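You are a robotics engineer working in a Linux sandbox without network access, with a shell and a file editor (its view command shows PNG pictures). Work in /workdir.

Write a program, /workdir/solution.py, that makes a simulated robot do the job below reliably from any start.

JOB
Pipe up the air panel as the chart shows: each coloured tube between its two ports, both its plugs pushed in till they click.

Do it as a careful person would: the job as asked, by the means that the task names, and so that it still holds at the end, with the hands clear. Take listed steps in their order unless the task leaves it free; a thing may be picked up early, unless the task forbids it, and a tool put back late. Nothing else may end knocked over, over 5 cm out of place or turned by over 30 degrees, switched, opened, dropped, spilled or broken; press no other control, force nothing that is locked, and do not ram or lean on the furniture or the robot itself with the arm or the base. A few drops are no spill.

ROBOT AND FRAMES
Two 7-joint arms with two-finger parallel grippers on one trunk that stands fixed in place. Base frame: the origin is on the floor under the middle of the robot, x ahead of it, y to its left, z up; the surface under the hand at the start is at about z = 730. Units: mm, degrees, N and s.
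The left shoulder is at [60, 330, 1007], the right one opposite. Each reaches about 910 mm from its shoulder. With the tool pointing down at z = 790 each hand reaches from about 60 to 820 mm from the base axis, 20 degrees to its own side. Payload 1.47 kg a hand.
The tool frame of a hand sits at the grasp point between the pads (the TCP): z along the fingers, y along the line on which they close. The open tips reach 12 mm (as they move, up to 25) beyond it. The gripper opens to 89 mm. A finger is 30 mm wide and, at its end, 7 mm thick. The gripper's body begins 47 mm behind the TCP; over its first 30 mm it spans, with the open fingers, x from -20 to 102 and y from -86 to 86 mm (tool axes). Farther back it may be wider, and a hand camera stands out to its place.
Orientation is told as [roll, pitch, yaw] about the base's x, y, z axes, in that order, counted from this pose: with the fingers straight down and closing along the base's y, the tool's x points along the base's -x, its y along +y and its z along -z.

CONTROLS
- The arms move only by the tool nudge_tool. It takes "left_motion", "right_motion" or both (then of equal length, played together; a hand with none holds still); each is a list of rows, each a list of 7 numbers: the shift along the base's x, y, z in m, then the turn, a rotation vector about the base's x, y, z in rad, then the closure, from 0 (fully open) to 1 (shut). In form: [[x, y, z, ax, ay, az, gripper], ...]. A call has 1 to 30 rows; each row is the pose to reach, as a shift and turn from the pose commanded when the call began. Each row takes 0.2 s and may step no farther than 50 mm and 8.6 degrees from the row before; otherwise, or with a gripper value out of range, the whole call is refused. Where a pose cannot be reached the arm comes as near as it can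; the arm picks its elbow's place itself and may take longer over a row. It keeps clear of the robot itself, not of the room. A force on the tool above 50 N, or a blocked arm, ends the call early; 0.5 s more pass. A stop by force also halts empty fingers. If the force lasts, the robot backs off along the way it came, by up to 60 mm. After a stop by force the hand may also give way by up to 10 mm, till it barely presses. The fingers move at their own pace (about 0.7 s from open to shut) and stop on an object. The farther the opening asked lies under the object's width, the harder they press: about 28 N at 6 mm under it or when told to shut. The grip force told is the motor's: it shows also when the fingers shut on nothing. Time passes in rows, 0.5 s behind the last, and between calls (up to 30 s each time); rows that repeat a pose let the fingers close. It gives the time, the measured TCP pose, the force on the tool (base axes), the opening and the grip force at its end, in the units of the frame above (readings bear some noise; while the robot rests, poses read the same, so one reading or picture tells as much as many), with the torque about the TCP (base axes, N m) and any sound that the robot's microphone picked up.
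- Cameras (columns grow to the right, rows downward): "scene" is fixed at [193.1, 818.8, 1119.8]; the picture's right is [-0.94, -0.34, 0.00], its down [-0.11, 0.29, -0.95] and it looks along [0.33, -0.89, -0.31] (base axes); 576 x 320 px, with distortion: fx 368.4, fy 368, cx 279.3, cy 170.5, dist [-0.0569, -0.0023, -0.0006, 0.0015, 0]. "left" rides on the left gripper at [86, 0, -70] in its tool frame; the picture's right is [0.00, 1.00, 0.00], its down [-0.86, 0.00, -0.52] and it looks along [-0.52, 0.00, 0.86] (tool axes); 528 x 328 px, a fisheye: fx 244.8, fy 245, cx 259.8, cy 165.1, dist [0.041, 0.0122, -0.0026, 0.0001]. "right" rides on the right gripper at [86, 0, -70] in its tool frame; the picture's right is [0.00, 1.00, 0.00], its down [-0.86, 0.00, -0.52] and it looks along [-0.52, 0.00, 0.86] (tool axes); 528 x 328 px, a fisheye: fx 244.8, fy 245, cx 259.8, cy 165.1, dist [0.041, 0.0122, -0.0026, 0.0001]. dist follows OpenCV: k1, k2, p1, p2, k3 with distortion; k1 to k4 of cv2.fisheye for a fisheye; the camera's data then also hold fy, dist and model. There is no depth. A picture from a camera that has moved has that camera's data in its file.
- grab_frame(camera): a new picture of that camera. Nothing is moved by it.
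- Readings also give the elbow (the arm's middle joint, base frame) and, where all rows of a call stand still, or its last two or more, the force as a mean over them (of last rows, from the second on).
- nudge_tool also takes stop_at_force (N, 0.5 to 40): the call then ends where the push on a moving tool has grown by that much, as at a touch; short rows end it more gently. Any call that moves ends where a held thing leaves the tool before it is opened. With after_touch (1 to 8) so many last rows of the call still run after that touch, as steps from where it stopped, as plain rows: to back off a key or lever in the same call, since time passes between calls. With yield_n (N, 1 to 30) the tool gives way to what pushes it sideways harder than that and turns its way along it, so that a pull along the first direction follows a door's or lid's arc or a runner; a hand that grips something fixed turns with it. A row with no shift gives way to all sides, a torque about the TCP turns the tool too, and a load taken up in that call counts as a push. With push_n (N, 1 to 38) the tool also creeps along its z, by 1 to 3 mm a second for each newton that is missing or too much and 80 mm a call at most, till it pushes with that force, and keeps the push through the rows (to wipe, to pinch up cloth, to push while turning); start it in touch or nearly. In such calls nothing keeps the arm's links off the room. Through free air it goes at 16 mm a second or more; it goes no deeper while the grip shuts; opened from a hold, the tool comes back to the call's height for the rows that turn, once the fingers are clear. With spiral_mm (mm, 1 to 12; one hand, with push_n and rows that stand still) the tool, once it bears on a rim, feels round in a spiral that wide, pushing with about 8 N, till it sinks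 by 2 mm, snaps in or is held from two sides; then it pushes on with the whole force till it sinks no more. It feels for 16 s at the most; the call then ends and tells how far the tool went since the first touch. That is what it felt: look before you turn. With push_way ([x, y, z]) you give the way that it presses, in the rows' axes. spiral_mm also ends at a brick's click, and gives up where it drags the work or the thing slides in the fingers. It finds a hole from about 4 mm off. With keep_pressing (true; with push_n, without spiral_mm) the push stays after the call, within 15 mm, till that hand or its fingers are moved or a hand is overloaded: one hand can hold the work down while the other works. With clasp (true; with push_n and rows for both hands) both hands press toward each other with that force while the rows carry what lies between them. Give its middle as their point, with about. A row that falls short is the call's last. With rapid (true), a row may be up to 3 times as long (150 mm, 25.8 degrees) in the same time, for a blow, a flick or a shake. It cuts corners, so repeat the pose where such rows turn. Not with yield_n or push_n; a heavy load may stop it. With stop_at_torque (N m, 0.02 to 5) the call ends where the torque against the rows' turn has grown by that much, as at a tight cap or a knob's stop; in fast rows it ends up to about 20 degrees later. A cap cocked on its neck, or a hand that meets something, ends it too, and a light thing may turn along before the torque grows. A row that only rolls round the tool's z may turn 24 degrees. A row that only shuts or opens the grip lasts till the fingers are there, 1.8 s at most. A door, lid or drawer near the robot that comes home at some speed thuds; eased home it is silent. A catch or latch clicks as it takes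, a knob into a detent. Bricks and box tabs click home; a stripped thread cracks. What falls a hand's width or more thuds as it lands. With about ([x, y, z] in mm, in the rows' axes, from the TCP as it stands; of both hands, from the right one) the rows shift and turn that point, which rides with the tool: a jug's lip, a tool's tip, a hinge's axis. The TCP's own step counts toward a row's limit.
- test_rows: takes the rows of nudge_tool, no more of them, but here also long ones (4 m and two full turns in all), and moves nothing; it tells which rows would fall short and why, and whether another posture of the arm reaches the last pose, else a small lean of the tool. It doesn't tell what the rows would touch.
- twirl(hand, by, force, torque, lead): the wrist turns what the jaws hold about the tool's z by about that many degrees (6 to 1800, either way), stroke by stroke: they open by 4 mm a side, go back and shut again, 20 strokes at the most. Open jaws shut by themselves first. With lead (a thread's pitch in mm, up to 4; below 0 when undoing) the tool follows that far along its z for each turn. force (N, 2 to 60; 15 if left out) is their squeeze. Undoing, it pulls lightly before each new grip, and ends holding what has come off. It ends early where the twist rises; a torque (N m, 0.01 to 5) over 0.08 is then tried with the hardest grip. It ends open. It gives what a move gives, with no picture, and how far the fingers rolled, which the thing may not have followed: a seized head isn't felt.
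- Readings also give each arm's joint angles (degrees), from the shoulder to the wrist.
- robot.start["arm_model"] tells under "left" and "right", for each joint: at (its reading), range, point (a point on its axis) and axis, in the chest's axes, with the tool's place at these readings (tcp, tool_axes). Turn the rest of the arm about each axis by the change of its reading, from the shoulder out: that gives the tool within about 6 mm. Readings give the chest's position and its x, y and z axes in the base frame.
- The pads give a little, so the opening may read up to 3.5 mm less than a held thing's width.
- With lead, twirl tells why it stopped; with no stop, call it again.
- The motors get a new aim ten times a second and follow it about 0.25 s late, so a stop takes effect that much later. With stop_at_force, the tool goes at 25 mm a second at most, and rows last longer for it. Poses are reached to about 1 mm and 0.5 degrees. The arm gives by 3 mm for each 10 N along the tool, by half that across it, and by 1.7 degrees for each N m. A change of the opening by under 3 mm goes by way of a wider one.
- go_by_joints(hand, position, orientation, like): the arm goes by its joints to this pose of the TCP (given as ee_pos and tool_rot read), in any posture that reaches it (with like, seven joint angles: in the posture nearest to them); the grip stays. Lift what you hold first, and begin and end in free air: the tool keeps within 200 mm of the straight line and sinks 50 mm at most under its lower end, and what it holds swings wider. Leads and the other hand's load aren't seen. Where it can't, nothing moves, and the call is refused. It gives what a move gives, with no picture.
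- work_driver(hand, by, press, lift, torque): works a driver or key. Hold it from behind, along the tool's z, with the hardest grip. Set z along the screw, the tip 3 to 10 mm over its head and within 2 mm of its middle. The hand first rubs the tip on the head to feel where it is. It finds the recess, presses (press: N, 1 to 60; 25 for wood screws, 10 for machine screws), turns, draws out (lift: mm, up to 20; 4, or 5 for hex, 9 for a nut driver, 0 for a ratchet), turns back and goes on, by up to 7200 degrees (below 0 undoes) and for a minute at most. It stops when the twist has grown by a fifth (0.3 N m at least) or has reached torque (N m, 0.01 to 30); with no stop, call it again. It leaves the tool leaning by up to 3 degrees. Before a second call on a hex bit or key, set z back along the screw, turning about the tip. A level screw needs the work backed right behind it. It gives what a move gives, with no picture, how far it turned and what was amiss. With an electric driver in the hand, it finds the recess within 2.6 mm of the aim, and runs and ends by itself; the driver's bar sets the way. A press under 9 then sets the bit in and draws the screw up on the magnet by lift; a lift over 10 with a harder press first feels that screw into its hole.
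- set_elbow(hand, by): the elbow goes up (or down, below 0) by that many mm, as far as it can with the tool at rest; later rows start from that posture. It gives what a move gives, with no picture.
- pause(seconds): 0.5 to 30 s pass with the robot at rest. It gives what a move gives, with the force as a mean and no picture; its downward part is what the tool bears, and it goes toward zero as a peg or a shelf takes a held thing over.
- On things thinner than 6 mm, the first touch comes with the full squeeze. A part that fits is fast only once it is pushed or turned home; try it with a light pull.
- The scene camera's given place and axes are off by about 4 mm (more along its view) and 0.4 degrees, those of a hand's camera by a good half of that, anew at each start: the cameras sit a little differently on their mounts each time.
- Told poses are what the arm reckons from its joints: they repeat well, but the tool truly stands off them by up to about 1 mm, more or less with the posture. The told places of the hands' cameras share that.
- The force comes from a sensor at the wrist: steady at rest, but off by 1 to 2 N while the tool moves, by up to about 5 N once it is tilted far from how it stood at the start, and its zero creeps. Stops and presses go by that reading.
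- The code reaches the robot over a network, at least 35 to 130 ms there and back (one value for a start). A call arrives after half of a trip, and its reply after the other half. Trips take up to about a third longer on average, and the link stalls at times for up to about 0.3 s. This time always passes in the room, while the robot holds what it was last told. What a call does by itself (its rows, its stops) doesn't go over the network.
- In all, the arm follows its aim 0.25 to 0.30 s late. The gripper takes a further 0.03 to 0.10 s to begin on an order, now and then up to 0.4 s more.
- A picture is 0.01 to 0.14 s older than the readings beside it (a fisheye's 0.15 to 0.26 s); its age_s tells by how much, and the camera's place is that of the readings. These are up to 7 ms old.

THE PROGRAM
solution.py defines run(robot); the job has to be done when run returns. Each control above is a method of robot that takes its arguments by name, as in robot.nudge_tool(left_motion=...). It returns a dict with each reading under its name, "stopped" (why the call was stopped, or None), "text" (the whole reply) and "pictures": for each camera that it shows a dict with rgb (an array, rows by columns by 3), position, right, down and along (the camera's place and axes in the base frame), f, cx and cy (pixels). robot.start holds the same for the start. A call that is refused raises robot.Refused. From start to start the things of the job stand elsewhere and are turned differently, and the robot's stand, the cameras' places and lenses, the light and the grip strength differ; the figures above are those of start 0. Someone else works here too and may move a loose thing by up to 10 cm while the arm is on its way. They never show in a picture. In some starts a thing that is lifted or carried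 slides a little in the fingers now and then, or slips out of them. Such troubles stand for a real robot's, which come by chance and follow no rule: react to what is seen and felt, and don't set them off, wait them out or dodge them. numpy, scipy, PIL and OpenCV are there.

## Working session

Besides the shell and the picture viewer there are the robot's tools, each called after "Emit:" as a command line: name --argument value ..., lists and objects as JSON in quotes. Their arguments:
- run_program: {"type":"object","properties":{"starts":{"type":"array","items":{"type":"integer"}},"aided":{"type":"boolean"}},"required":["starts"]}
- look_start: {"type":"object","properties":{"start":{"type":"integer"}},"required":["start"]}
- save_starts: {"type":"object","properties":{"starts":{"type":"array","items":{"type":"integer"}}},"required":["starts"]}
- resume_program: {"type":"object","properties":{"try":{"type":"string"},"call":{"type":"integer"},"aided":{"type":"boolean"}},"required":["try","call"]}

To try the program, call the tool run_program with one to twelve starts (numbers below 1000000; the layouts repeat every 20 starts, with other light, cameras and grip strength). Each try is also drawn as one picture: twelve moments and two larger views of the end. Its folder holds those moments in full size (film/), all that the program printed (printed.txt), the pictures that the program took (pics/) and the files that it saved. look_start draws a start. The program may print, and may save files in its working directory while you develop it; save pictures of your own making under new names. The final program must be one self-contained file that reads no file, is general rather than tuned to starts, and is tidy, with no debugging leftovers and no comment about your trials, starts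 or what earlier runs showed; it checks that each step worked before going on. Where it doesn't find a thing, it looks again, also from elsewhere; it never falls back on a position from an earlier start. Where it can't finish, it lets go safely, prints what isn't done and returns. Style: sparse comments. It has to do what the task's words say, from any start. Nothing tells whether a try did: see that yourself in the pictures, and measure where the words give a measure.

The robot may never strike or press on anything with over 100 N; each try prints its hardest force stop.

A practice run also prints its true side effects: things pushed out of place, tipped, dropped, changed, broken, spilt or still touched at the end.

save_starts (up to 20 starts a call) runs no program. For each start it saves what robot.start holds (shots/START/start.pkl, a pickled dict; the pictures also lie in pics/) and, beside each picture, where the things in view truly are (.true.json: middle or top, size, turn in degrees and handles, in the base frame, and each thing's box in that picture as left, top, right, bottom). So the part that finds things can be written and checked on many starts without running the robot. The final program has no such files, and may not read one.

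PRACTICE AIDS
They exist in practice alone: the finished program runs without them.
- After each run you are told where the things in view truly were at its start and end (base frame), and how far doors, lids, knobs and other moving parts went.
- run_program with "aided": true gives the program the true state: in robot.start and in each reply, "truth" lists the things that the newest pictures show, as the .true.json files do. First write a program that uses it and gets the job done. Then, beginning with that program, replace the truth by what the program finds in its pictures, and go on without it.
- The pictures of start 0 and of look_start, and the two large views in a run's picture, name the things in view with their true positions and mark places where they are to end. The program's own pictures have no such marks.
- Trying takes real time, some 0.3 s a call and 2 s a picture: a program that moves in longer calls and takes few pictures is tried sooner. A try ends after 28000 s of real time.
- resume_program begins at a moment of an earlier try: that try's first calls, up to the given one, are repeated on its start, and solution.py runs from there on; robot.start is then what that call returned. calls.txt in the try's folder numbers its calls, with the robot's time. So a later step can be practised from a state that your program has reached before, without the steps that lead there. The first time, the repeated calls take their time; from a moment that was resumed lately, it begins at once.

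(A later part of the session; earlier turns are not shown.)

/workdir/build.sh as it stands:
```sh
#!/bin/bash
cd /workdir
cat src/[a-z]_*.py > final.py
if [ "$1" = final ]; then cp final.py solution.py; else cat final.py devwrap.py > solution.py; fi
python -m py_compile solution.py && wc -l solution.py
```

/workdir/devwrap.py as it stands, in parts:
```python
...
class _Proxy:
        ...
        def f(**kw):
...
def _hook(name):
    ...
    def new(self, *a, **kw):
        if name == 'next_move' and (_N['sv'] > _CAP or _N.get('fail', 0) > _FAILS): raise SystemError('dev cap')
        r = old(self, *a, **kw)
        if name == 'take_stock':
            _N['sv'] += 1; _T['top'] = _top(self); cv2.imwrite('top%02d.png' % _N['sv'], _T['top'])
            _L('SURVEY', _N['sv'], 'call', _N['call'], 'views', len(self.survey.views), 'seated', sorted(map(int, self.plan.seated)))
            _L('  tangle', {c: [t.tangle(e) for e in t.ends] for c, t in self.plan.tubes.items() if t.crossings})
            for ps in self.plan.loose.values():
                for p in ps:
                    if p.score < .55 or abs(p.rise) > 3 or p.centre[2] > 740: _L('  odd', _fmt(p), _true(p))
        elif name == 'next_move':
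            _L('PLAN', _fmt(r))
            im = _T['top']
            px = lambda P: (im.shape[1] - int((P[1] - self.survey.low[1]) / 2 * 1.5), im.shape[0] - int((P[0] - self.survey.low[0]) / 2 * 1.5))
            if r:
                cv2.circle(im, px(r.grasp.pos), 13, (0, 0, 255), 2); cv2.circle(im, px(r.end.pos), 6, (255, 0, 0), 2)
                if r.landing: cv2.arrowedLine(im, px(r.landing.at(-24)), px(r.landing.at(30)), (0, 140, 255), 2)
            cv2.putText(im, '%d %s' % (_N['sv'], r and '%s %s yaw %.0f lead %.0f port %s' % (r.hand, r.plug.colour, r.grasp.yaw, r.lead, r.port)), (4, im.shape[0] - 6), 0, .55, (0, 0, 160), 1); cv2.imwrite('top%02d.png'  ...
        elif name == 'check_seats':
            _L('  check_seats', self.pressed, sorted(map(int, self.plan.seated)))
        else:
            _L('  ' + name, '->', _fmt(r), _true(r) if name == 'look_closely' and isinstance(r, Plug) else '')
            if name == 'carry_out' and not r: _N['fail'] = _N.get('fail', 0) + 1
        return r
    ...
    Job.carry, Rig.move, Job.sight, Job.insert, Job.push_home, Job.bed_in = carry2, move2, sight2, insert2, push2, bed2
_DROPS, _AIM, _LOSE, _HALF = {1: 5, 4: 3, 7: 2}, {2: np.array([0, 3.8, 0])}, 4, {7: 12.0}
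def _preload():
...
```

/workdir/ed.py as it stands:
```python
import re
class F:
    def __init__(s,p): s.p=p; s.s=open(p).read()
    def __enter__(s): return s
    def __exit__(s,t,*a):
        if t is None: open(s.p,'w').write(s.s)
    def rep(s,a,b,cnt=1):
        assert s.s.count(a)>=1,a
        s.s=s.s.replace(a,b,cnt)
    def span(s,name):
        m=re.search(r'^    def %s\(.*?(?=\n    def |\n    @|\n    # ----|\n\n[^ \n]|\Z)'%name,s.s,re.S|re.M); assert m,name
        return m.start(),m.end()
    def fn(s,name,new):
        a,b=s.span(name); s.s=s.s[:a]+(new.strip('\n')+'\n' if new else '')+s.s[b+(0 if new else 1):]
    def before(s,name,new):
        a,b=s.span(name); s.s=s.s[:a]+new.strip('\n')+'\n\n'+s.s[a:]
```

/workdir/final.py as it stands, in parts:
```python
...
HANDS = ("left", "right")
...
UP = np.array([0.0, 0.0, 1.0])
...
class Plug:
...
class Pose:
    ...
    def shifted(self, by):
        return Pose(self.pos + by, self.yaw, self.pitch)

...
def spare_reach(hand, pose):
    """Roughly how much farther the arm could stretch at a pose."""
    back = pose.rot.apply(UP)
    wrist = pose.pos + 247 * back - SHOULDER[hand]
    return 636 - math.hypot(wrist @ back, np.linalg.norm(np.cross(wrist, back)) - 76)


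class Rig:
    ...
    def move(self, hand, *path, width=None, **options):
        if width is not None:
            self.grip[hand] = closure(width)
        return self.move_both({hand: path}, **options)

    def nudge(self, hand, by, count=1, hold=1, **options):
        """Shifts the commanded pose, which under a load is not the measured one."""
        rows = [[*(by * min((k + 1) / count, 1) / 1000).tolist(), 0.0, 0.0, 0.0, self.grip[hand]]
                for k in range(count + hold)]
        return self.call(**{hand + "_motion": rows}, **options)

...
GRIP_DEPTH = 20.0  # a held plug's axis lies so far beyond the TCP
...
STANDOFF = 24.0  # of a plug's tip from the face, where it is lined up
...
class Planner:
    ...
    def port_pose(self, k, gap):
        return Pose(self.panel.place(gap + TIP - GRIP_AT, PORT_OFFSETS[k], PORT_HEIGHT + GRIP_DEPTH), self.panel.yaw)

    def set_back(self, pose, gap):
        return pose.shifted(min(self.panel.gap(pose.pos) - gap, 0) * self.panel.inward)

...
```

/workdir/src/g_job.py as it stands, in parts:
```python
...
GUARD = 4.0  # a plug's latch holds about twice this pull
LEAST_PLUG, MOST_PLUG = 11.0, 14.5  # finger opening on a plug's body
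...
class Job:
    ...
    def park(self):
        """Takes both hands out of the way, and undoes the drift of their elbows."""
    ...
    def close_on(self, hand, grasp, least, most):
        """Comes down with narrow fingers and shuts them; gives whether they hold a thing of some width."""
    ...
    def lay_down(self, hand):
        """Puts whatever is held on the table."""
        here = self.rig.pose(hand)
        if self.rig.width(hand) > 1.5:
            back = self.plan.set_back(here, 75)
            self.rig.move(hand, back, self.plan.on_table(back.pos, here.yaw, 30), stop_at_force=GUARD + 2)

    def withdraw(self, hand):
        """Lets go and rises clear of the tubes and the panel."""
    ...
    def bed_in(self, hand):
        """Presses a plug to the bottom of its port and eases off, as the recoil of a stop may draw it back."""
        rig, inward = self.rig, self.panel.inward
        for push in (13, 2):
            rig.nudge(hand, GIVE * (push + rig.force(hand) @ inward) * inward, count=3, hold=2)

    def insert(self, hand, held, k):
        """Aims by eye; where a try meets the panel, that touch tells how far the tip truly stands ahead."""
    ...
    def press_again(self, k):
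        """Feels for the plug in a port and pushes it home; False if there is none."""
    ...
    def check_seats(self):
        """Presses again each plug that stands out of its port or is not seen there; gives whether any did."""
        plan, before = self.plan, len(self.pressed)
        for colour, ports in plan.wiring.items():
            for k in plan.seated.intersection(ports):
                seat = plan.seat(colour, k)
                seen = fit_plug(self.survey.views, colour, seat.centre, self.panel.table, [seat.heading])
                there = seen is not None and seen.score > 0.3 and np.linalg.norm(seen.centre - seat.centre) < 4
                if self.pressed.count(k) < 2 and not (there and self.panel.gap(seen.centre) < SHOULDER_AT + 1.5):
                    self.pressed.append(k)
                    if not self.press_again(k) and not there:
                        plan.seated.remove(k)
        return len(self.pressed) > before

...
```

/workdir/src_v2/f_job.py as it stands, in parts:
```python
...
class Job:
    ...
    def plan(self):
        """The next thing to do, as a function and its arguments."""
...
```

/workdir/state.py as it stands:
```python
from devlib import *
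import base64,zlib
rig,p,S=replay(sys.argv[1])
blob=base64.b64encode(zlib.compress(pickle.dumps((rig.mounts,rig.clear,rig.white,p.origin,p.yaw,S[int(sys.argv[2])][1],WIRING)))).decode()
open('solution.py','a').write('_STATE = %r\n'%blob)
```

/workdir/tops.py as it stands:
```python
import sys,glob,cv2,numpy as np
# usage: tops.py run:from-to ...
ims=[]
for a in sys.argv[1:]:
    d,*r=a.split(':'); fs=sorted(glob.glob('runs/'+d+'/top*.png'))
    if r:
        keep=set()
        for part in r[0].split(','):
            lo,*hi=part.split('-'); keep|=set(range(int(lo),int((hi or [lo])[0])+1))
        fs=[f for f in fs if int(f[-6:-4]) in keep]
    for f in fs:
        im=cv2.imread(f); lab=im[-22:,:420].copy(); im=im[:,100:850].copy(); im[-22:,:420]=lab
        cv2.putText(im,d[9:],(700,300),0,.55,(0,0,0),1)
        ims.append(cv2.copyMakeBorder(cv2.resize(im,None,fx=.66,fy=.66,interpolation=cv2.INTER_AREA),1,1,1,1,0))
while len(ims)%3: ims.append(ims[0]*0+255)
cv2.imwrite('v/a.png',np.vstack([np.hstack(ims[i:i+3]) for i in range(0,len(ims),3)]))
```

```bash
cd /workdir && ./build.sh final && grep -v '^    #' runs/017_start15/log.txt | cut -c1-140; tac runs/017_start15/log.txt | awk '/press_again/{p=1} p{print; if(++n>11) exit}' | tac | cut -c1-150; python tops.py 017_start15:1-6
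```

```text
1343 solution.py
SURVEY 1 call 7 views 4 seated [0, 1, 2, 3, 4, 5, 7, 8]
  tangle {}
PLAN left green y15 lead 87 port None at [469. 139.] to [ 383. -156.] land [ 494. -156.] h-0
  pinch -> False 
  carry_out -> False 
SURVEY 2 call 21 views 4 seated [0, 1, 2, 3, 4, 5, 7, 8]
  tangle {}
PLAN left green y16 lead 87 port None at [469. 139.] to [ 383. -156.] land [ 494. -156.] h-0
  pinch -> True 
  carry -> True 
  carry_out -> True 
SURVEY 3 call 40 views 4 seated [0, 1, 2, 3, 4, 5, 7, 8]
  tangle {}
  odd <green [479.7 124.1 739.2] h55 r-19 s0.81> true [481.0, 126.0, 739.0] h62 tilt73
PLAN right green y-4 lead 0 port 9 at [ 462. -162.] to [ 530. -221.] land [435.  39.] h-0
  look_closely -> <green [ 468.3 -161.8  736. ] h-4 r-0 s0.91> true [470.0, -162.0, 737.0] h-3 tilt90
  pick -> <green [  5.5   0.  -20. ] h0 r-0 s0.00> 
  carry -> True 
  sight -> <green [  6.5   0.4 -20.1] h0 r-1 s0.93> [ 584.2 -220.5  774.7] [-87.1   1.4  75.5] 
  insert -> True 
  carry_out -> True 
SURVEY 4 call 73 views 4 seated [0, 1, 2, 3, 4, 5, 7, 8, 9]
  tangle {}
PLAN left green y50 lead 0 port 6 at [451.  44.] to [530.  19.]
  look_closely -> <green [456.   48.9 736. ] h50 r0 s0.94> true [456.0, 50.0, 737.0] h50 tilt90
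  pick -> <green [  5.9  -0.  -19.9] h0 r-0 s0.00> 
  carry -> True 
  sight -> <green [  7.6  -0.3 -19.9] h0 r-1 s0.95> [585.   19.6 775.4] [-84.7   0.   72.3] 
  insert -> True 
  carry_out -> True 
SURVEY 5 call 102 views 4 seated [0, 1, 2, 3, 4, 5, 6, 7, 8, 9]
  tangle {}
PLAN None
  press_again -> True 
  check_seats [4] [0, 1, 2, 3, 4, 5, 6, 7, 8, 9]
SURVEY 6 call 120 views 4 seated [0, 1, 2, 3, 4, 5, 6, 7, 8, 9]
  tangle {}
PLAN None
  check_seats [4] [0, 1, 2, 3, 4, 5, 6, 7, 8, 9]
END real 493 s
PLAN None
    #103 t=1060 l [524.6, 98.6, 914.8] [-0.1, -0.1, 0.1] F [-0.1, 0.1, -0.2] w 88.7 j [-40, 89, -117]   
    #104 t=1061 l [558.0, 98.9, 856.9] [0.0, 0.1, -0.3] F [0.1, -0.4, 0.1] w 21.7 j [-34, 81, -118]   
    #105 t=1064 l [557.1, 99.1, 794.4] [-0.1, 0.0, -0.3] F [0.4, 0.0, -0.1] w 21.7 j [-33, 74, -116]   
    #106 t=1066 l [556.9, 100.0, 794.6] [0.0, 0.0, 0.1] F [-0.6, 2.4, 0.3] w 12.7 j [-33, 74, -116]   
    #107 t=1069 l [569.2, 99.7, 792.9] [0.7, 1.9, -0.2] F [0.6, 1.1, 0.3] w 12.7 j [-30, 73, -119] snap stopped in row 15 (left hand): the force on th
    #108 t=1071 l [569.4, 99.7, 793.1] [0.9, 2.3, -0.2] F [-10.6, 4.9, 4.2] w 12.7 j [-30, 73, -119]   
    #109 t=1073 l [569.3, 99.7, 793.0] [0.8, 2.1, -0.2] F [-4.0, 2.3, 1.3] w 12.7 j [-30, 73, -119]   
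    #110 t=1074 l [569.3, 99.7, 793.0] [0.8, 2.2, -0.2] F [0.1, -0.1, 0.0] w 24.5 j [-30, 73, -119]   
    #111 t=1076 l [571.0, 99.8, 879.3] [-0.2, 1.7, -0.2] F [-0.1, -0.3, 0.2] w 24.5 j [-32, 81, -122]   
    #112 t=1078 l [464.4, 99.4, 939.9] [0.2, 0.1, 0.0] F [0.0, -0.4, -0.1] w 88.7 j [-48, 98, -112]   
  press_again -> True 
```

View /workdir/v/a.png

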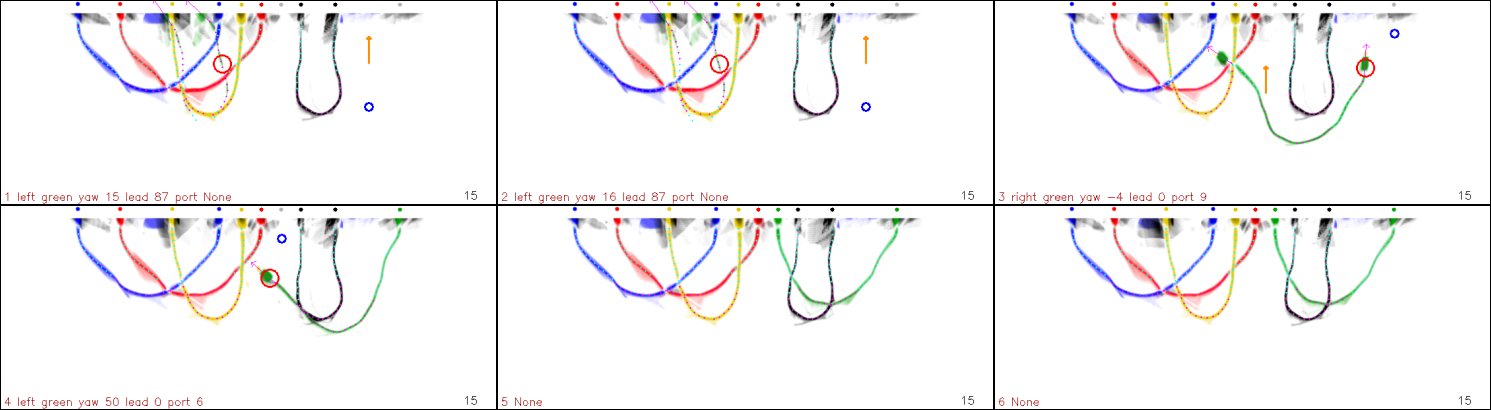

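```bash
cd /workdir && sed -n '4,8p' runs/017_start15/log.txt | cut -c1-150; cp -r src src_v5 && python - <<'E'
from ed import F
with F('devwrap.py') as f:
    f.rep("{1: 5, 4: 3, 7: 2}, {2: np.array([0, 3.8, 0])}, 4, {7: 12.0}","{1: 4, 3: 6, 6: 5, 9: 3, 11: 2}, {3: np.array([0, 0, 3.6])}, 6, {5: 9.0}")
E
./build.sh
```

```text
    #9 t=863 l [468.9, 138.0, 894.8] [0.0, 0.0, 15.1] F [-0.2, 0.1, -0.4] w 88.7 j [-56, 94, -102]   
    #10 t=864 l [469.8, 139.4, 816.5] [0.1, 0.0, 15.1] F [0.2, 0.0, 0.1] w 22.0 j [-50, 81, -99]   
    #11 t=868 l [469.6, 138.0, 758.7] [0.0, 0.0, 15.1] F [-0.4, 0.1, 1.6] w 22.0 j [-44, 72, -95]  stopped in row 3 (left hand): the force on the tool
  pinch -> False 
    #12 t=869 l [469.5, 138.2, 758.9] [0.0, 0.0, 15.2] F [0.4, -0.3, 0.3] w 23.9 j [-44, 72, -95]   
1481 solution.py
```

Emit:
run_program --starts '[0,9,11,13,18,4]' --aided true

```text
start 0: the program ran to its end; ended at 1334 s after 660 calls; force stops 0; side effects: none; picture: runs/018_start0/film.png
truly, at the start (base frame, mm): blue air tube middle [421.0, 26.0, 735.0]; blue plug middle [547.0, 61.0, 736.0], turned -92.0 degrees; blue plug middle [551.0, -22.0, 737.0], turned -92.0 degrees; red air tube middle [456.0, -377.0, 733.0]; red plug middle [556.0, -286.0, 736.0], turned -67.0 degrees; red plug middle [591.0, -369.0, 736.0], turned -67.0 degrees; yellow air tube middle [310.0, 295.0, 730.0]; yellow plug middle [430.0, 355.0, 736.0], turned -82.0 degrees; yellow plug middle [442.0, 267.0, 736.0], turned -82.0 degrees; green air tube middle [458.0, 32.0, 734.0]; green plug middle [561.0, 123.0, 736.0], turned -67.0 degrees; green plug middle [591.0, 37.0, 736.0], turned -68.0 degrees; black air tube middle [421.0, -186.0, 733.0]; black plug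 middle [501.0, -77.0, 736.0], turned -56.0 degrees; black plug middle [551.0, -152.0, 736.0], turned -56.0 degrees
truly, at the end (base frame, mm): blue air tube middle [528.0, 179.0, 751.0]; blue plug middle [624.0, 45.0, 775.0], turned 92.0 degrees; blue plug middle [624.0, 330.0, 775.0], turned 90.0 degrees; red air tube middle [533.0, 88.0, 767.0]; red plug middle [624.0, 245.0, 775.0], turned -89.0 degrees; red plug middle [624.0, -40.0, 775.0], turned -91.0 degrees; yellow air tube middle [519.0, 37.0, 795.0]; yellow plug middle [624.0, 139.0, 775.0], turned -89.0 degrees; yellow plug middle [624.0, 0.0, 775.0], turned -90.0 degrees; green air tube middle [520.0, -201.0, 766.0]; green plug middle [624.0, -80.0, 775.0], turned 90.0 degrees; green plug middle [624.0, -320.0, 775.0], turned -95.0 degrees; black air tube middle [500.0, -154.0, 752.0]; black plug middle [624.0, -120.0, 775.0], turned -90.0 degrees; black plug middle [624.0, -190.0, 775.0], turned -90.0 degrees

start 9: the program ran to its end; ended at 1043 s after 508 calls; force stops 0; side effects: none; picture: runs/018_start9/film.png
truly, at the start (base frame, mm): blue air tube middle [388.0, -21.0, 733.0]; blue plug middle [476.0, 81.0, 736.0], turned -60.0 degrees; blue plug middle [521.0, 3.0, 736.0], turned -60.0 degrees; red air tube middle [288.0, -262.0, 732.0]; red plug middle [412.0, -208.0, 736.0], turned -86.0 degrees; red plug middle [418.0, -298.0, 736.0], turned -86.0 degrees; yellow air tube middle [356.0, 333.0, 734.0]; yellow plug middle [478.0, 376.0, 736.0], turned -91.0 degrees; yellow plug middle [489.0, 289.0, 736.0], turned -92.0 degrees; green air tube middle [323.0, 276.0, 734.0]; green plug middle [449.0, 249.0, 737.0], turned -126.0 degrees; green plug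 middle [409.0, 162.0, 736.0], turned -123.0 degrees; black air tube middle [399.0, -131.0, 733.0]; black plug middle [507.0, -51.0, 736.0], turned -73.0 degrees; black plug middle [534.0, -137.0, 736.0], turned -73.0 degrees
truly, at the end (base frame, mm): blue air tube middle [470.0, 236.0, 753.0]; blue plug middle [574.0, 380.0, 775.0], turned -90.0 degrees; blue plug middle [574.0, 95.0, 775.0], turned -90.0 degrees; red air tube middle [468.0, 148.0, 756.0]; red plug middle [574.0, 295.0, 775.0], turned -90.0 degrees; red plug middle [574.0, 10.0, 775.0], turned -90.0 degrees; yellow air tube middle [453.0, 128.0, 750.0]; yellow plug middle [574.0, 190.0, 775.0], turned -90.0 degrees; yellow plug middle [574.0, 50.0, 775.0], turned -90.0 degrees; green air tube middle [457.0, -151.0, 754.0]; green plug middle [568.0, -30.0, 774.0], turned -89.0 degrees; green plug middle [574.0, -270.0, 775.0], turned -90.0 degrees; black air tube middle [451.0, -117.0, 750.0]; black plug middle [574.0, -70.0, 775.0], turned -90.0 degrees; black plug middle [574.0, -140.0, 775.0], turned -90.0 degrees

start 11: the program ran to its end; ended at 1318 s after 659 calls; force stops 0; side effects: none; picture: runs/018_start11/film.png
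truly, at the start (base frame, mm): blue air tube middle [358.0, -100.0, 734.0]; blue plug middle [468.0, -22.0, 736.0], turned -74.0 degrees; blue plug middle [492.0, -109.0, 736.0], turned -76.0 degrees; red air tube middle [306.0, -169.0, 735.0]; red plug middle [425.0, -105.0, 736.0], turned -81.0 degrees; red plug middle [440.0, -194.0, 736.0], turned -81.0 degrees; yellow air tube middle [398.0, 283.0, 733.0]; yellow plug middle [530.0, 311.0, 736.0], turned -98.0 degrees; yellow plug middle [519.0, 221.0, 736.0], turned -98.0 degrees; green air tube middle [299.0, 187.0, 733.0]; green plug middle [431.0, 214.0, 736.0], turned -98.0 degrees; green plug middle [419.0, 125.0, 736.0], turned -98.0 degrees; black air tube middle [352.0, -93.0, 735.0]; black plug middle [488.0, -68.0, 736.0], turned -99.0 degrees; black plug middle [466.0, -159.0, 736.0], turned -97.0 degrees
truly, at the end (base frame, mm): blue air tube middle [469.0, 236.0, 758.0]; blue plug middle [574.0, 380.0, 775.0], turned -90.0 degrees; blue plug middle [574.0, 95.0, 775.0], turned -90.0 degrees; red air tube middle [471.0, 148.0, 756.0]; red plug middle [574.0, 295.0, 775.0], turned -90.0 degrees; red plug middle [574.0, 10.0, 775.0], turned -90.0 degrees; yellow air tube middle [452.0, 128.0, 752.0]; yellow plug middle [574.0, 190.0, 775.0], turned -90.0 degrees; yellow plug middle [574.0, 50.0, 775.0], turned -91.0 degrees; green air tube middle [460.0, -149.0, 758.0]; green plug middle [574.0, -270.0, 775.0], turned 89.0 degrees; green plug middle [574.0, -30.0, 775.0], turned 90.0 degrees; black air tube middle [451.0, -111.0, 752.0]; black plug middle [574.0, -70.0, 775.0], turned -90.0 degrees; black plug middle [574.0, -140.0, 775.0], turned -90.0 degrees

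start 13: the program ran to its end; ended at 1142 s after 581 calls; force stops 0; side effects: none; picture: runs/018_start13/film.png
truly, at the start (base frame, mm): blue air tube middle [332.0, -37.0, 733.0]; blue plug middle [431.0, 56.0, 736.0], turned -66.0 degrees; blue plug middle [467.0, -26.0, 736.0], turned -66.0 degrees; red air tube middle [264.0, -220.0, 733.0]; red plug middle [369.0, -136.0, 736.0], turned -71.0 degrees; red plug middle [399.0, -221.0, 736.0], turned -71.0 degrees; yellow air tube middle [290.0, 309.0, 734.0]; yellow plug middle [398.0, 391.0, 736.0], turned -72.0 degrees; yellow plug middle [426.0, 305.0, 737.0], turned -73.0 degrees; green air tube middle [366.0, 242.0, 733.0]; green plug middle [495.0, 283.0, 736.0], turned -92.0 degrees; green plug middle [492.0, 193.0, 736.0], turned -92.0 degrees; black air tube middle [253.0, -41.0, 733.0]; black plug middle [358.0, 41.0, 736.0], turned -76.0 degrees; black plug middle [388.0, -43.0, 736.0], turned -68.0 degrees; tube chart middle [773.0, 68.0, 863.0], turned -78.0 degrees
truly, at the end (base frame, mm): blue air tube middle [419.0, 235.0, 752.0]; blue plug middle [524.0, 380.0, 775.0], turned -89.0 degrees; blue plug middle [524.0, 95.0, 775.0], turned -90.0 degrees; red air tube middle [424.0, 140.0, 755.0]; red plug middle [524.0, 295.0, 775.0], turned 90.0 degrees; red plug middle [524.0, 10.0, 775.0], turned -90.0 degrees; yellow air tube middle [402.0, 128.0, 751.0]; yellow plug middle [524.0, 190.0, 775.0], turned -90.0 degrees; yellow plug middle [524.0, 50.0, 775.0], turned -90.0 degrees; green air tube middle [413.0, -152.0, 748.0]; green plug middle [524.0, -30.0, 776.0], turned -89.0 degrees; green plug middle [524.0, -270.0, 775.0], turned -90.0 degrees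; black air tube middle [399.0, -109.0, 756.0]; black plug middle [523.0, -140.0, 775.0], turned 90.0 degrees; black plug middle [524.0, -70.0, 775.0], turned 90.0 degrees

start 18: the program ran to its end; ended at 1363 s after 675 calls; force stops 0; side effects: none; picture: runs/018_start18/film.png
truly, at the start (base frame, mm): blue air tube middle [441.0, -1.0, 733.0]; blue plug middle [537.0, 94.0, 736.0], turned -65.0 degrees; blue plug middle [576.0, 13.0, 736.0], turned -65.0 degrees; red air tube middle [315.0, -154.0, 730.0]; red plug middle [434.0, -91.0, 737.0], turned -81.0 degrees; red plug middle [447.0, -179.0, 736.0], turned -82.0 degrees; yellow air tube middle [433.0, 360.0, 733.0]; yellow plug middle [549.0, 430.0, 736.0], turned -78.0 degrees; yellow plug middle [567.0, 342.0, 736.0], turned -78.0 degrees; green air tube middle [457.0, 230.0, 733.0]; green plug middle [585.0, 273.0, 736.0], turned -91.0 degrees; green plug middle [584.0, 183.0, 736.0], turned -91.0 degrees; black air tube middle [390.0, -71.0, 735.0]; black plug middle [456.0, 35.0, 736.0], turned -56.0 degrees; black plug middle [506.0, -40.0, 736.0], turned -56.0 degrees
truly, at the end (base frame, mm): blue air tube middle [519.0, 235.0, 757.0]; blue plug middle [624.0, 95.0, 775.0], turned 90.0 degrees; blue plug middle [624.0, 380.0, 774.0], turned 90.0 degrees; red air tube middle [519.0, 148.0, 754.0]; red plug middle [624.0, 295.0, 775.0], turned -89.0 degrees; red plug middle [624.0, 10.0, 775.0], turned -91.0 degrees; yellow air tube middle [501.0, 123.0, 752.0]; yellow plug middle [624.0, 190.0, 775.0], turned -90.0 degrees; yellow plug middle [624.0, 50.0, 775.0], turned -90.0 degrees; green air tube middle [512.0, -149.0, 751.0]; green plug middle [624.0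, -30.0, 775.0], turned -91.0 degrees; green plug middle [624.0, -270.0, 775.0], turned -91.0 degrees; black air tube middle [514.0, -115.0, 752.0]; black plug middle [624.0, -70.0, 775.0], turned -90.0 degrees; black plug middle [624.0, -140.0, 775.0], turned -90.0 degrees

start 4: the program ran to its end; ended at 1044 s after 512 calls; force stops 0; side effects: none; picture: runs/018_start4/film.png
truly, at the start (base frame, mm): blue air tube middle [334.0, 28.0, 734.0]; blue plug middle [467.0, 47.0, 736.0], turned -102.0 degrees; blue plug middle [450.0, -42.0, 736.0], turned -102.0 degrees; red air tube middle [370.0, -247.0, 733.0]; red plug middle [503.0, -226.0, 736.0], turned -101.0 degrees; red plug middle [486.0, -315.0, 736.0], turned -101.0 degrees; yellow air tube middle [376.0, 401.0, 733.0]; yellow plug middle [510.0, 381.0, 736.0], turned -118.0 degrees; yellow plug middle [467.0, 302.0, 736.0], turned -118.0 degrees; green air tube middle [371.0, 225.0, 733.0]; green plug middle [505.0, 210.0, 736.0], turned -116.0 degrees; green plug middle [466.0, 129.0, 736.0], turned -116.0 degrees; black air tube middle [410.0, -38.0, 733.0]; black plug middle [542.0, -13.0, 736.0], turned -99.0 degrees; black plug middle [529.0, -102.0, 736.0], turned -99.0 degrees
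truly, at the end (base frame, mm): blue air tube middle [472.0, 242.0, 751.0]; blue plug middle [574.0, 380.0, 775.0], turned -90.0 degrees; blue plug middle [574.0, 95.0, 775.0], turned -90.0 degrees; red air tube middle [467.0, 153.0, 784.0]; red plug middle [574.0, 295.0, 775.0], turned -90.0 degrees; red plug middle [574.0, 10.0, 775.0], turned -90.0 degrees; yellow air tube middle [458.0, 141.0, 768.0]; yellow plug middle [568.0, 190.0, 773.0], turned -91.0 degrees; yellow plug middle [574.0, 50.0, 775.0], turned -90.0 degrees; green air tube middle [460.0, -150.0, 754.0]; green plug middle [574.0, -30.0, 775.0], turned -90.0 degrees; green plug middle [574.0, -270.0, 775.0], turned -90.0 degrees; black air tube middle [450.0, -97.0, 750.0]; black plug middle [574.0, -70.0, 775.0], turned -90.0 degrees; black plug middle [574.0, -140.0, 775.0], turned -90.0 degrees
```

```bash
cd /workdir && ./build.sh final >/dev/null; for s in 9 4; do echo "=== $s"; grep -E 'press_again|check_seats|FAULT half' runs/018_start$s/log.txt; grep -B11 -m2 'press_again' runs/018_start$s/log.txt | cut -c1-150; done; grep -E 'press_again|check_seats' runs/018_start{0,11,13,18}/log.txt | cut -c1-90
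```

```text
=== 9
  FAULT half
  press_again -> True 
  check_seats [np.int64(6)] [0, 1, 2, 3, 4, 5, 6, 7, 8, 9]
  press_again -> True 
  check_seats [np.int64(6), np.int64(6)] [0, 1, 2, 3, 4, 5, 6, 7, 8, 9]
  check_seats [np.int64(6), np.int64(6)] [0, 1, 2, 3, 4, 5, 6, 7, 8, 9]
PLAN None
    #473 t=980 r [525.0, -31.7, 915.2] [0.3, 0.2, -0.2] F [-0.1, 0.2, -0.1] w 88.8 j [-108, 134, -160]   
    #474 t=982 r [557.2, -30.5, 855.8] [0.0, -0.1, -0.1] F [-0.2, 0.3, -0.1] w 21.6 j [-114, 137, -166]   
    #475 t=985 r [557.2, -31.5, 793.3] [-0.1, -0.1, -0.1] F [-0.7, 0.0, 0.1] w 21.6 j [-116, 141, -168]   
    #476 t=986 r [557.1, -31.3, 793.4] [0.0, -0.1, 0.0] F [-0.7, 0.5, 0.1] w 12.8 j [-116, 141, -168]   
    #477 t=990 r [569.4, -30.8, 791.1] [-0.4, 2.2, -0.1] F [-1.5, 0.5, 1.1] w 12.8 j [-119, 142, -168]  stopped in row 16 (right hand): the force on t
    #478 t=992 r [569.5, -30.7, 791.2] [-0.6, 2.7, -0.1] F [-16.4, -3.5, 9.0] w 12.8 j [-120, 142, -168]   
    #479 t=993 r [569.2, -30.8, 791.1] [-0.4, 1.9, -0.1] F [-2.3, 0.0, 2.6] w 12.8 j [-119, 142, -168]   
    #480 t=994 r [569.1, -30.7, 790.3] [-0.4, 1.9, -0.1] F [-0.4, -0.1, 0.0] w 23.6 j [-119, 142, -168]   
    #481 t=996 r [568.9, -30.6, 879.7] [0.0, 2.1, 0.0] F [-0.6, 0.2, 0.2] w 23.6 j [-117, 137, -166]   
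    #482 t=998 r [463.5, -30.4, 938.3] [0.0, -0.1, 0.0] F [-0.4, 0.0, 0.1] w 88.8 j [-95, 129, -151]   
  press_again -> True 
--
PLAN None
    #491 t=1013 r [525.4, -31.8, 914.5] [-0.2, 0.0, -0.3] F [-0.7, 0.1, -0.2] w 88.8 j [-108, 134, -160]   
    #492 t=1015 r [556.4, -30.7, 856.0] [0.2, -0.1, -0.2] F [-0.7, 0.2, 0.1] w 22.4 j [-114, 138, -165]   
    #493 t=1018 r [557.1, -30.9, 794.2] [0.2, -0.1, -0.2] F [-0.9, -0.1, 0.1] w 22.4 j [-117, 142, -168]   
    #494 t=1020 r [557.2, -30.6, 794.4] [-0.1, 0.4, -0.1] F [-2.7, 1.6, 0.4] w 12.8 j [-117, 142, -168]   
    #495 t=1023 r [564.7, -30.7, 791.8] [-0.5, 2.4, -0.1] F [-1.1, 1.4, 0.4] w 12.4 j [-119, 142, -168]  stopped in row 13 (right hand): the force on 
    #496 t=1025 r [564.8, -30.6, 791.9] [-0.7, 2.9, -0.2] F [-13.2, -2.6, 6.9] w 12.4 j [-119, 142, -168]   
    #497 t=1026 r [564.6, -30.6, 791.8] [-0.6, 2.5, -0.2] F [-3.7, -0.6, 2.9] w 12.4 j [-119, 142, -168]   
    #498 t=1028 r [564.7, -30.7, 792.0] [-0.6, 2.8, -0.2] F [-0.8, 0.0, 0.4] w 23.6 j [-119, 142, -168]   
    #499 t=1030 r [564.3, -30.7, 878.3] [0.0, 2.1, -0.1] F [-0.5, 0.1, 0.1] w 23.6 j [-116, 137, -165]   
    #500 t=1031 r [464.3, -30.2, 938.7] [0.1, 0.0, -0.1] F [-0.7, 0.2, 0.0] w 88.8 j [-96, 130, -151]   
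  press_again -> True 
=== 4
  FAULT half
  press_again -> True 
  check_seats [np.int64(2)] [0, 1, 2, 3, 4, 5, 6, 7, 8, 9]
  press_again -> True 
  check_seats [np.int64(2), np.int64(2)] [0, 1, 2, 3, 4, 5, 6, 7, 8, 9]
  check_seats [np.int64(2), np.int64(2)] [0, 1, 2, 3, 4, 5, 6, 7, 8, 9]
PLAN None
    #477 t=984 l [524.9, 189.7, 913.9] [0.4, 0.3, 0.2] F [-0.1, 0.5, 0.3] w 88.8 j [-56, 93, -124]   
    #478 t=985 l [558.3, 190.3, 855.2] [-0.3, 0.0, -0.2] F [0.1, 0.4, 0.3] w 21.6 j [-50, 84, -125]   
    #479 t=988 l [558.3, 189.8, 794.1] [-0.1, 0.1, 0.1] F [0.0, 0.3, 0.1] w 21.6 j [-47, 77, -123]   
    #480 t=989 l [558.2, 190.8, 793.8] [0.0, 0.1, 0.3] F [-0.4, 2.6, 0.3] w 12.8 j [-47, 77, -123]   
    #481 t=992 l [563.6, 190.6, 791.6] [0.6, 2.0, 0.1] F [-2.9, 2.2, 1.6] w 12.8 j [-45, 76, -124]  stopped in row 11 (left hand): the force on the to
    #482 t=994 l [563.6, 190.6, 791.7] [0.8, 2.2, 0.1] F [-13.9, 6.1, 6.8] w 12.8 j [-45, 75, -124]   
    #483 t=996 l [563.3, 190.8, 791.6] [0.5, 1.7, 0.0] F [-0.8, 1.0, 0.2] w 12.8 j [-45, 76, -124]   
    #484 t=997 l [563.1, 190.5, 791.1] [0.5, 1.7, 0.0] F [-0.2, 0.3, 0.1] w 23.6 j [-45, 76, -124]   
    #485 t=999 l [562.6, 190.7, 879.1] [0.1, 1.8, 0.0] F [0.1, 0.3, 0.0] w 23.6 j [-48, 85, -127]   
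    #486 t=1000 l [464.6, 190.4, 937.5] [-0.1, -0.2, 0.1] F [-0.2, 0.3, -0.1] w 88.3 j [-67, 105, -121]   
  press_again -> True 
--
PLAN None
    #495 t=1014 l [525.7, 190.2, 914.2] [0.2, 0.0, -0.1] F [-0.3, 0.2, 0.1] w 88.3 j [-56, 95, -123]   
    #496 t=1016 l [557.5, 190.6, 854.8] [-0.3, 0.2, 0.3] F [0.0, 0.2, 0.3] w 22.3 j [-50, 85, -124]   
    #497 t=1019 l [558.3, 189.7, 793.3] [0.2, -0.3, -0.1] F [-0.2, 0.3, 0.4] w 22.3 j [-48, 78, -122]   
    #498 t=1020 l [558.3, 190.5, 793.1] [0.3, -0.2, 0.1] F [-0.5, 2.7, 0.3] w 12.8 j [-48, 78, -122]   
    #499 t=1023 l [561.3, 190.6, 791.5] [0.8, 0.8, 0.1] F [-0.3, 2.9, 0.3] w 12.8 j [-46, 77, -123]  stopped in row 10 (left hand): the force on the t
    #500 t=1025 l [561.2, 190.7, 791.7] [0.5, 0.8, 0.2] F [-13.2, 5.6, 1.3] w 12.4 j [-46, 77, -123]   
    #501 t=1026 l [561.1, 190.7, 791.6] [0.3, 0.5, 0.2] F [-1.6, 2.8, 0.2] w 12.4 j [-47, 77, -123]   
    #502 t=1028 l [561.7, 189.4, 793.8] [0.2, -0.1, -0.3] F [-0.2, 0.2, 0.1] w 23.6 j [-47, 77, -123]   
    #503 t=1029 l [562.4, 189.1, 878.2] [0.3, 0.0, -0.4] F [-0.1, 0.3, 0.2] w 23.6 j [-49, 86, -126]   
    #504 t=1031 l [465.0, 189.7, 938.4] [-0.3, -0.1, 0.0] F [-0.1, 0.3, 0.0] w 88.8 j [-66, 105, -120]   
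  press_again -> True 
runs/018_start0/log.txt:  press_again -> False 
runs/018_start0/log.txt:  check_seats [np.int64(9)] [0, 1, 2, 3, 4, 5, 6, 7, 8]
runs/018_start0/log.txt:  check_seats [np.int64(9)] [0, 1, 2, 3, 4, 5, 6, 7, 8, 9]
runs/018_start11/log.txt:  press_again -> False 
runs/018_start11/log.txt:  check_seats [np.int64(4)] [0, 1, 2, 3, 5, 6, 7, 8, 9]
runs/018_start11/log.txt:  check_seats [np.int64(4)] [0, 1, 2, 3, 4, 5, 6, 7, 8, 9]
runs/018_start13/log.txt:  press_again -> False 
runs/018_start13/log.txt:  check_seats [np.int64(5)] [0, 1, 2, 3, 4, 6, 7, 8, 9]
runs/018_start13/log.txt:  check_seats [np.int64(5)] [0, 1, 2, 3, 4, 5, 6, 7, 8, 9]
runs/018_start18/log.txt:  press_again -> False 
runs/018_start18/log.txt:  check_seats [np.int64(9)] [0, 1, 2, 3, 4, 5, 6, 7, 8]
runs/018_start18/log.txt:  check_seats [np.int64(9)] [0, 1, 2, 3, 4, 5, 6, 7, 8, 9]
```

```bash
cd /workdir && for s in 0 9 11 13 18 4; do ls runs/018_start$s/top*.png | tail -1; done; python tops.py $(for s in 0 9 11 13 18 4; do echo 018_start$s:$(ls runs/018_start$s/top*.png | wc -l); done)
```

```text
runs/018_start0/top23.png
runs/018_start9/top19.png
runs/018_start11/top22.png
runs/018_start13/top21.png
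runs/018_start18/top25.png
runs/018_start4/top18.png
```

View /workdir/v/a.png

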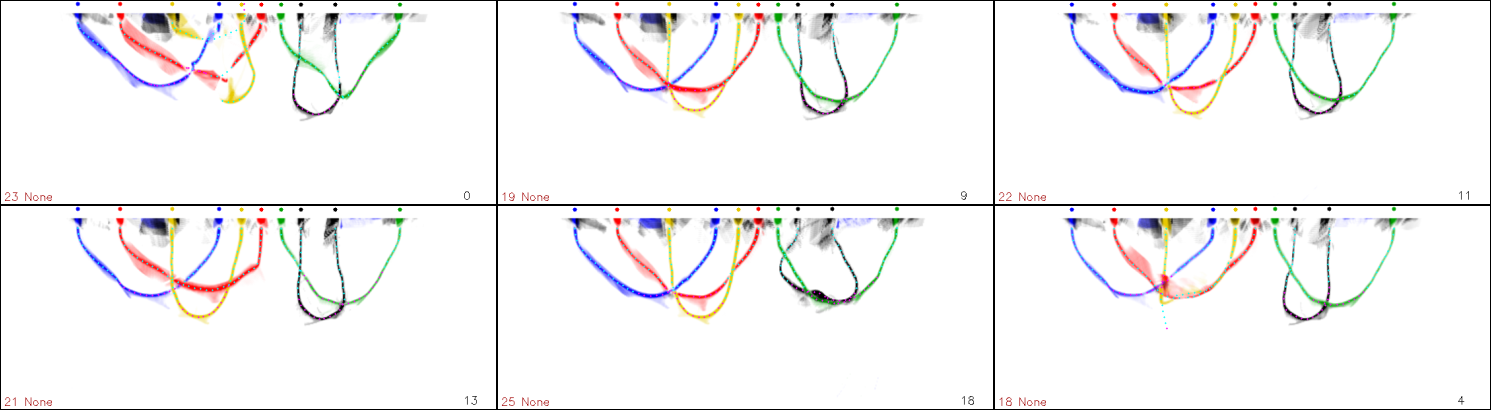

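```bash
cd /workdir && python - <<'E'
from ed import F
with F('src/g_job.py') as f:
    f.fn('press_again','''
    def try_seat(self, colour, k):
        """Tries the plug in a port with a light pull and puts it home again; False if it is not in after that."""
        rig, inward, grasp = self.rig, self.panel.inward, self.plan.port_pose(k, -3)
        hand = max(HANDS, key=lambda h: spare_reach(h, grasp))
        rig.move(hand, self.plan.set_back(grasp, 60).shifted(120 * UP))
        home = self.close_on(hand, grasp, LEAST_PLUG, MOST_PLUG)
        if home and rig.nudge(hand, -17 * inward, count=28, stop_at_force=GUARD + 1.5):
            rig.move(hand, self.plan.port_pose(k, STANDOFF), stride=10)
            home = self.insert(hand, Plug(colour, np.array([10.0, 0.0, -GRIP_DEPTH]), 0), k)
            if not home:
                self.lay_down(hand)
        elif home:
            rig.nudge(hand, 24 * inward, count=14, stop_at_force=22)
            self.bed_in(hand)
        self.withdraw(hand)
        self.park()
        return home
''')
    f.rep("Presses again each plug that stands out of its port or is not seen there; gives whether any did.","Tries each plug that stands out of its port or is not seen there; gives whether there was any.")
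    f.rep("self.press_again(k) and not there","self.try_seat(colour, k) and not there")
    f.s=f.s.replace("self.pressed","self.tried")
with F('devwrap.py') as f:
    f.s=f.s.replace("self.pressed","self.tried").replace("'press_again'","'try_seat'")
E
grep -E '^SURVEY (16|17) ' runs/018_start9/log.txt runs/018_start4/log.txt; ./build.sh && python state.py 018_start9 17
```

```text
runs/018_start9/log.txt:SURVEY 16 call 443 views 4 seated [0, 2, 3, 4, 5, 6, 7, 8, 9]
runs/018_start9/log.txt:SURVEY 17 call 472 views 4 seated [0, 1, 2, 3, 4, 5, 6, 7, 8, 9]
runs/018_start4/log.txt:SURVEY 16 call 476 views 4 seated [0, 1, 2, 3, 4, 5, 6, 7, 8, 9]
runs/018_start4/log.txt:SURVEY 17 call 494 views 4 seated [0, 1, 2, 3, 4, 5, 6, 7, 8, 9]
1486 solution.py
```

Emit:
resume_program --try "018_start9" --call 472 --aided true

```text
start 9: the program ran to its end; ended at 1110 s after 80 calls; force stops 0; side effects: none; picture: runs/019_start9/film.png
truly, at the start (base frame, mm): blue air tube middle [388.0, -21.0, 733.0]; blue plug middle [476.0, 81.0, 736.0], turned -60.0 degrees; blue plug middle [521.0, 3.0, 736.0], turned -60.0 degrees; red air tube middle [288.0, -262.0, 732.0]; red plug middle [412.0, -208.0, 736.0], turned -86.0 degrees; red plug middle [418.0, -298.0, 736.0], turned -86.0 degrees; yellow air tube middle [356.0, 333.0, 734.0]; yellow plug middle [478.0, 376.0, 736.0], turned -91.0 degrees; yellow plug middle [489.0, 289.0, 736.0], turned -92.0 degrees; green air tube middle [323.0, 276.0, 734.0]; green plug middle [449.0, 249.0, 737.0], turned -126.0 degrees; green plug middle [409.0, 162.0, 736.0], turned -123.0 degrees; black air tube middle [399.0, -131.0, 733.0]; black plug middle [507.0, -51.0, 736.0], turned -73.0 degrees; black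 plug middle [534.0, -137.0, 736.0], turned -73.0 degrees
truly, at the end (base frame, mm): blue air tube middle [470.0, 236.0, 753.0]; blue plug middle [574.0, 380.0, 775.0], turned -90.0 degrees; blue plug middle [574.0, 95.0, 775.0], turned -90.0 degrees; red air tube middle [468.0, 148.0, 756.0]; red plug middle [574.0, 295.0, 775.0], turned -90.0 degrees; red plug middle [574.0, 10.0, 775.0], turned -90.0 degrees; yellow air tube middle [453.0, 128.0, 750.0]; yellow plug middle [574.0, 190.0, 775.0], turned -90.0 degrees; yellow plug middle [574.0, 50.0, 775.0], turned -90.0 degrees; green air tube middle [460.0, -151.0, 755.0]; green plug middle [574.0, -30.0, 775.0], turned -90.0 degrees; green plug middle [574.0, -270.0, 775.0], turned -90.0 degrees; black air tube middle [451.0, -115.0, 750.0]; black plug middle [574.0, -70.0, 775.0], turned -90.0 degrees; black plug middle [574.0, -140.0, 775.0], turned -90.0 degrees
```

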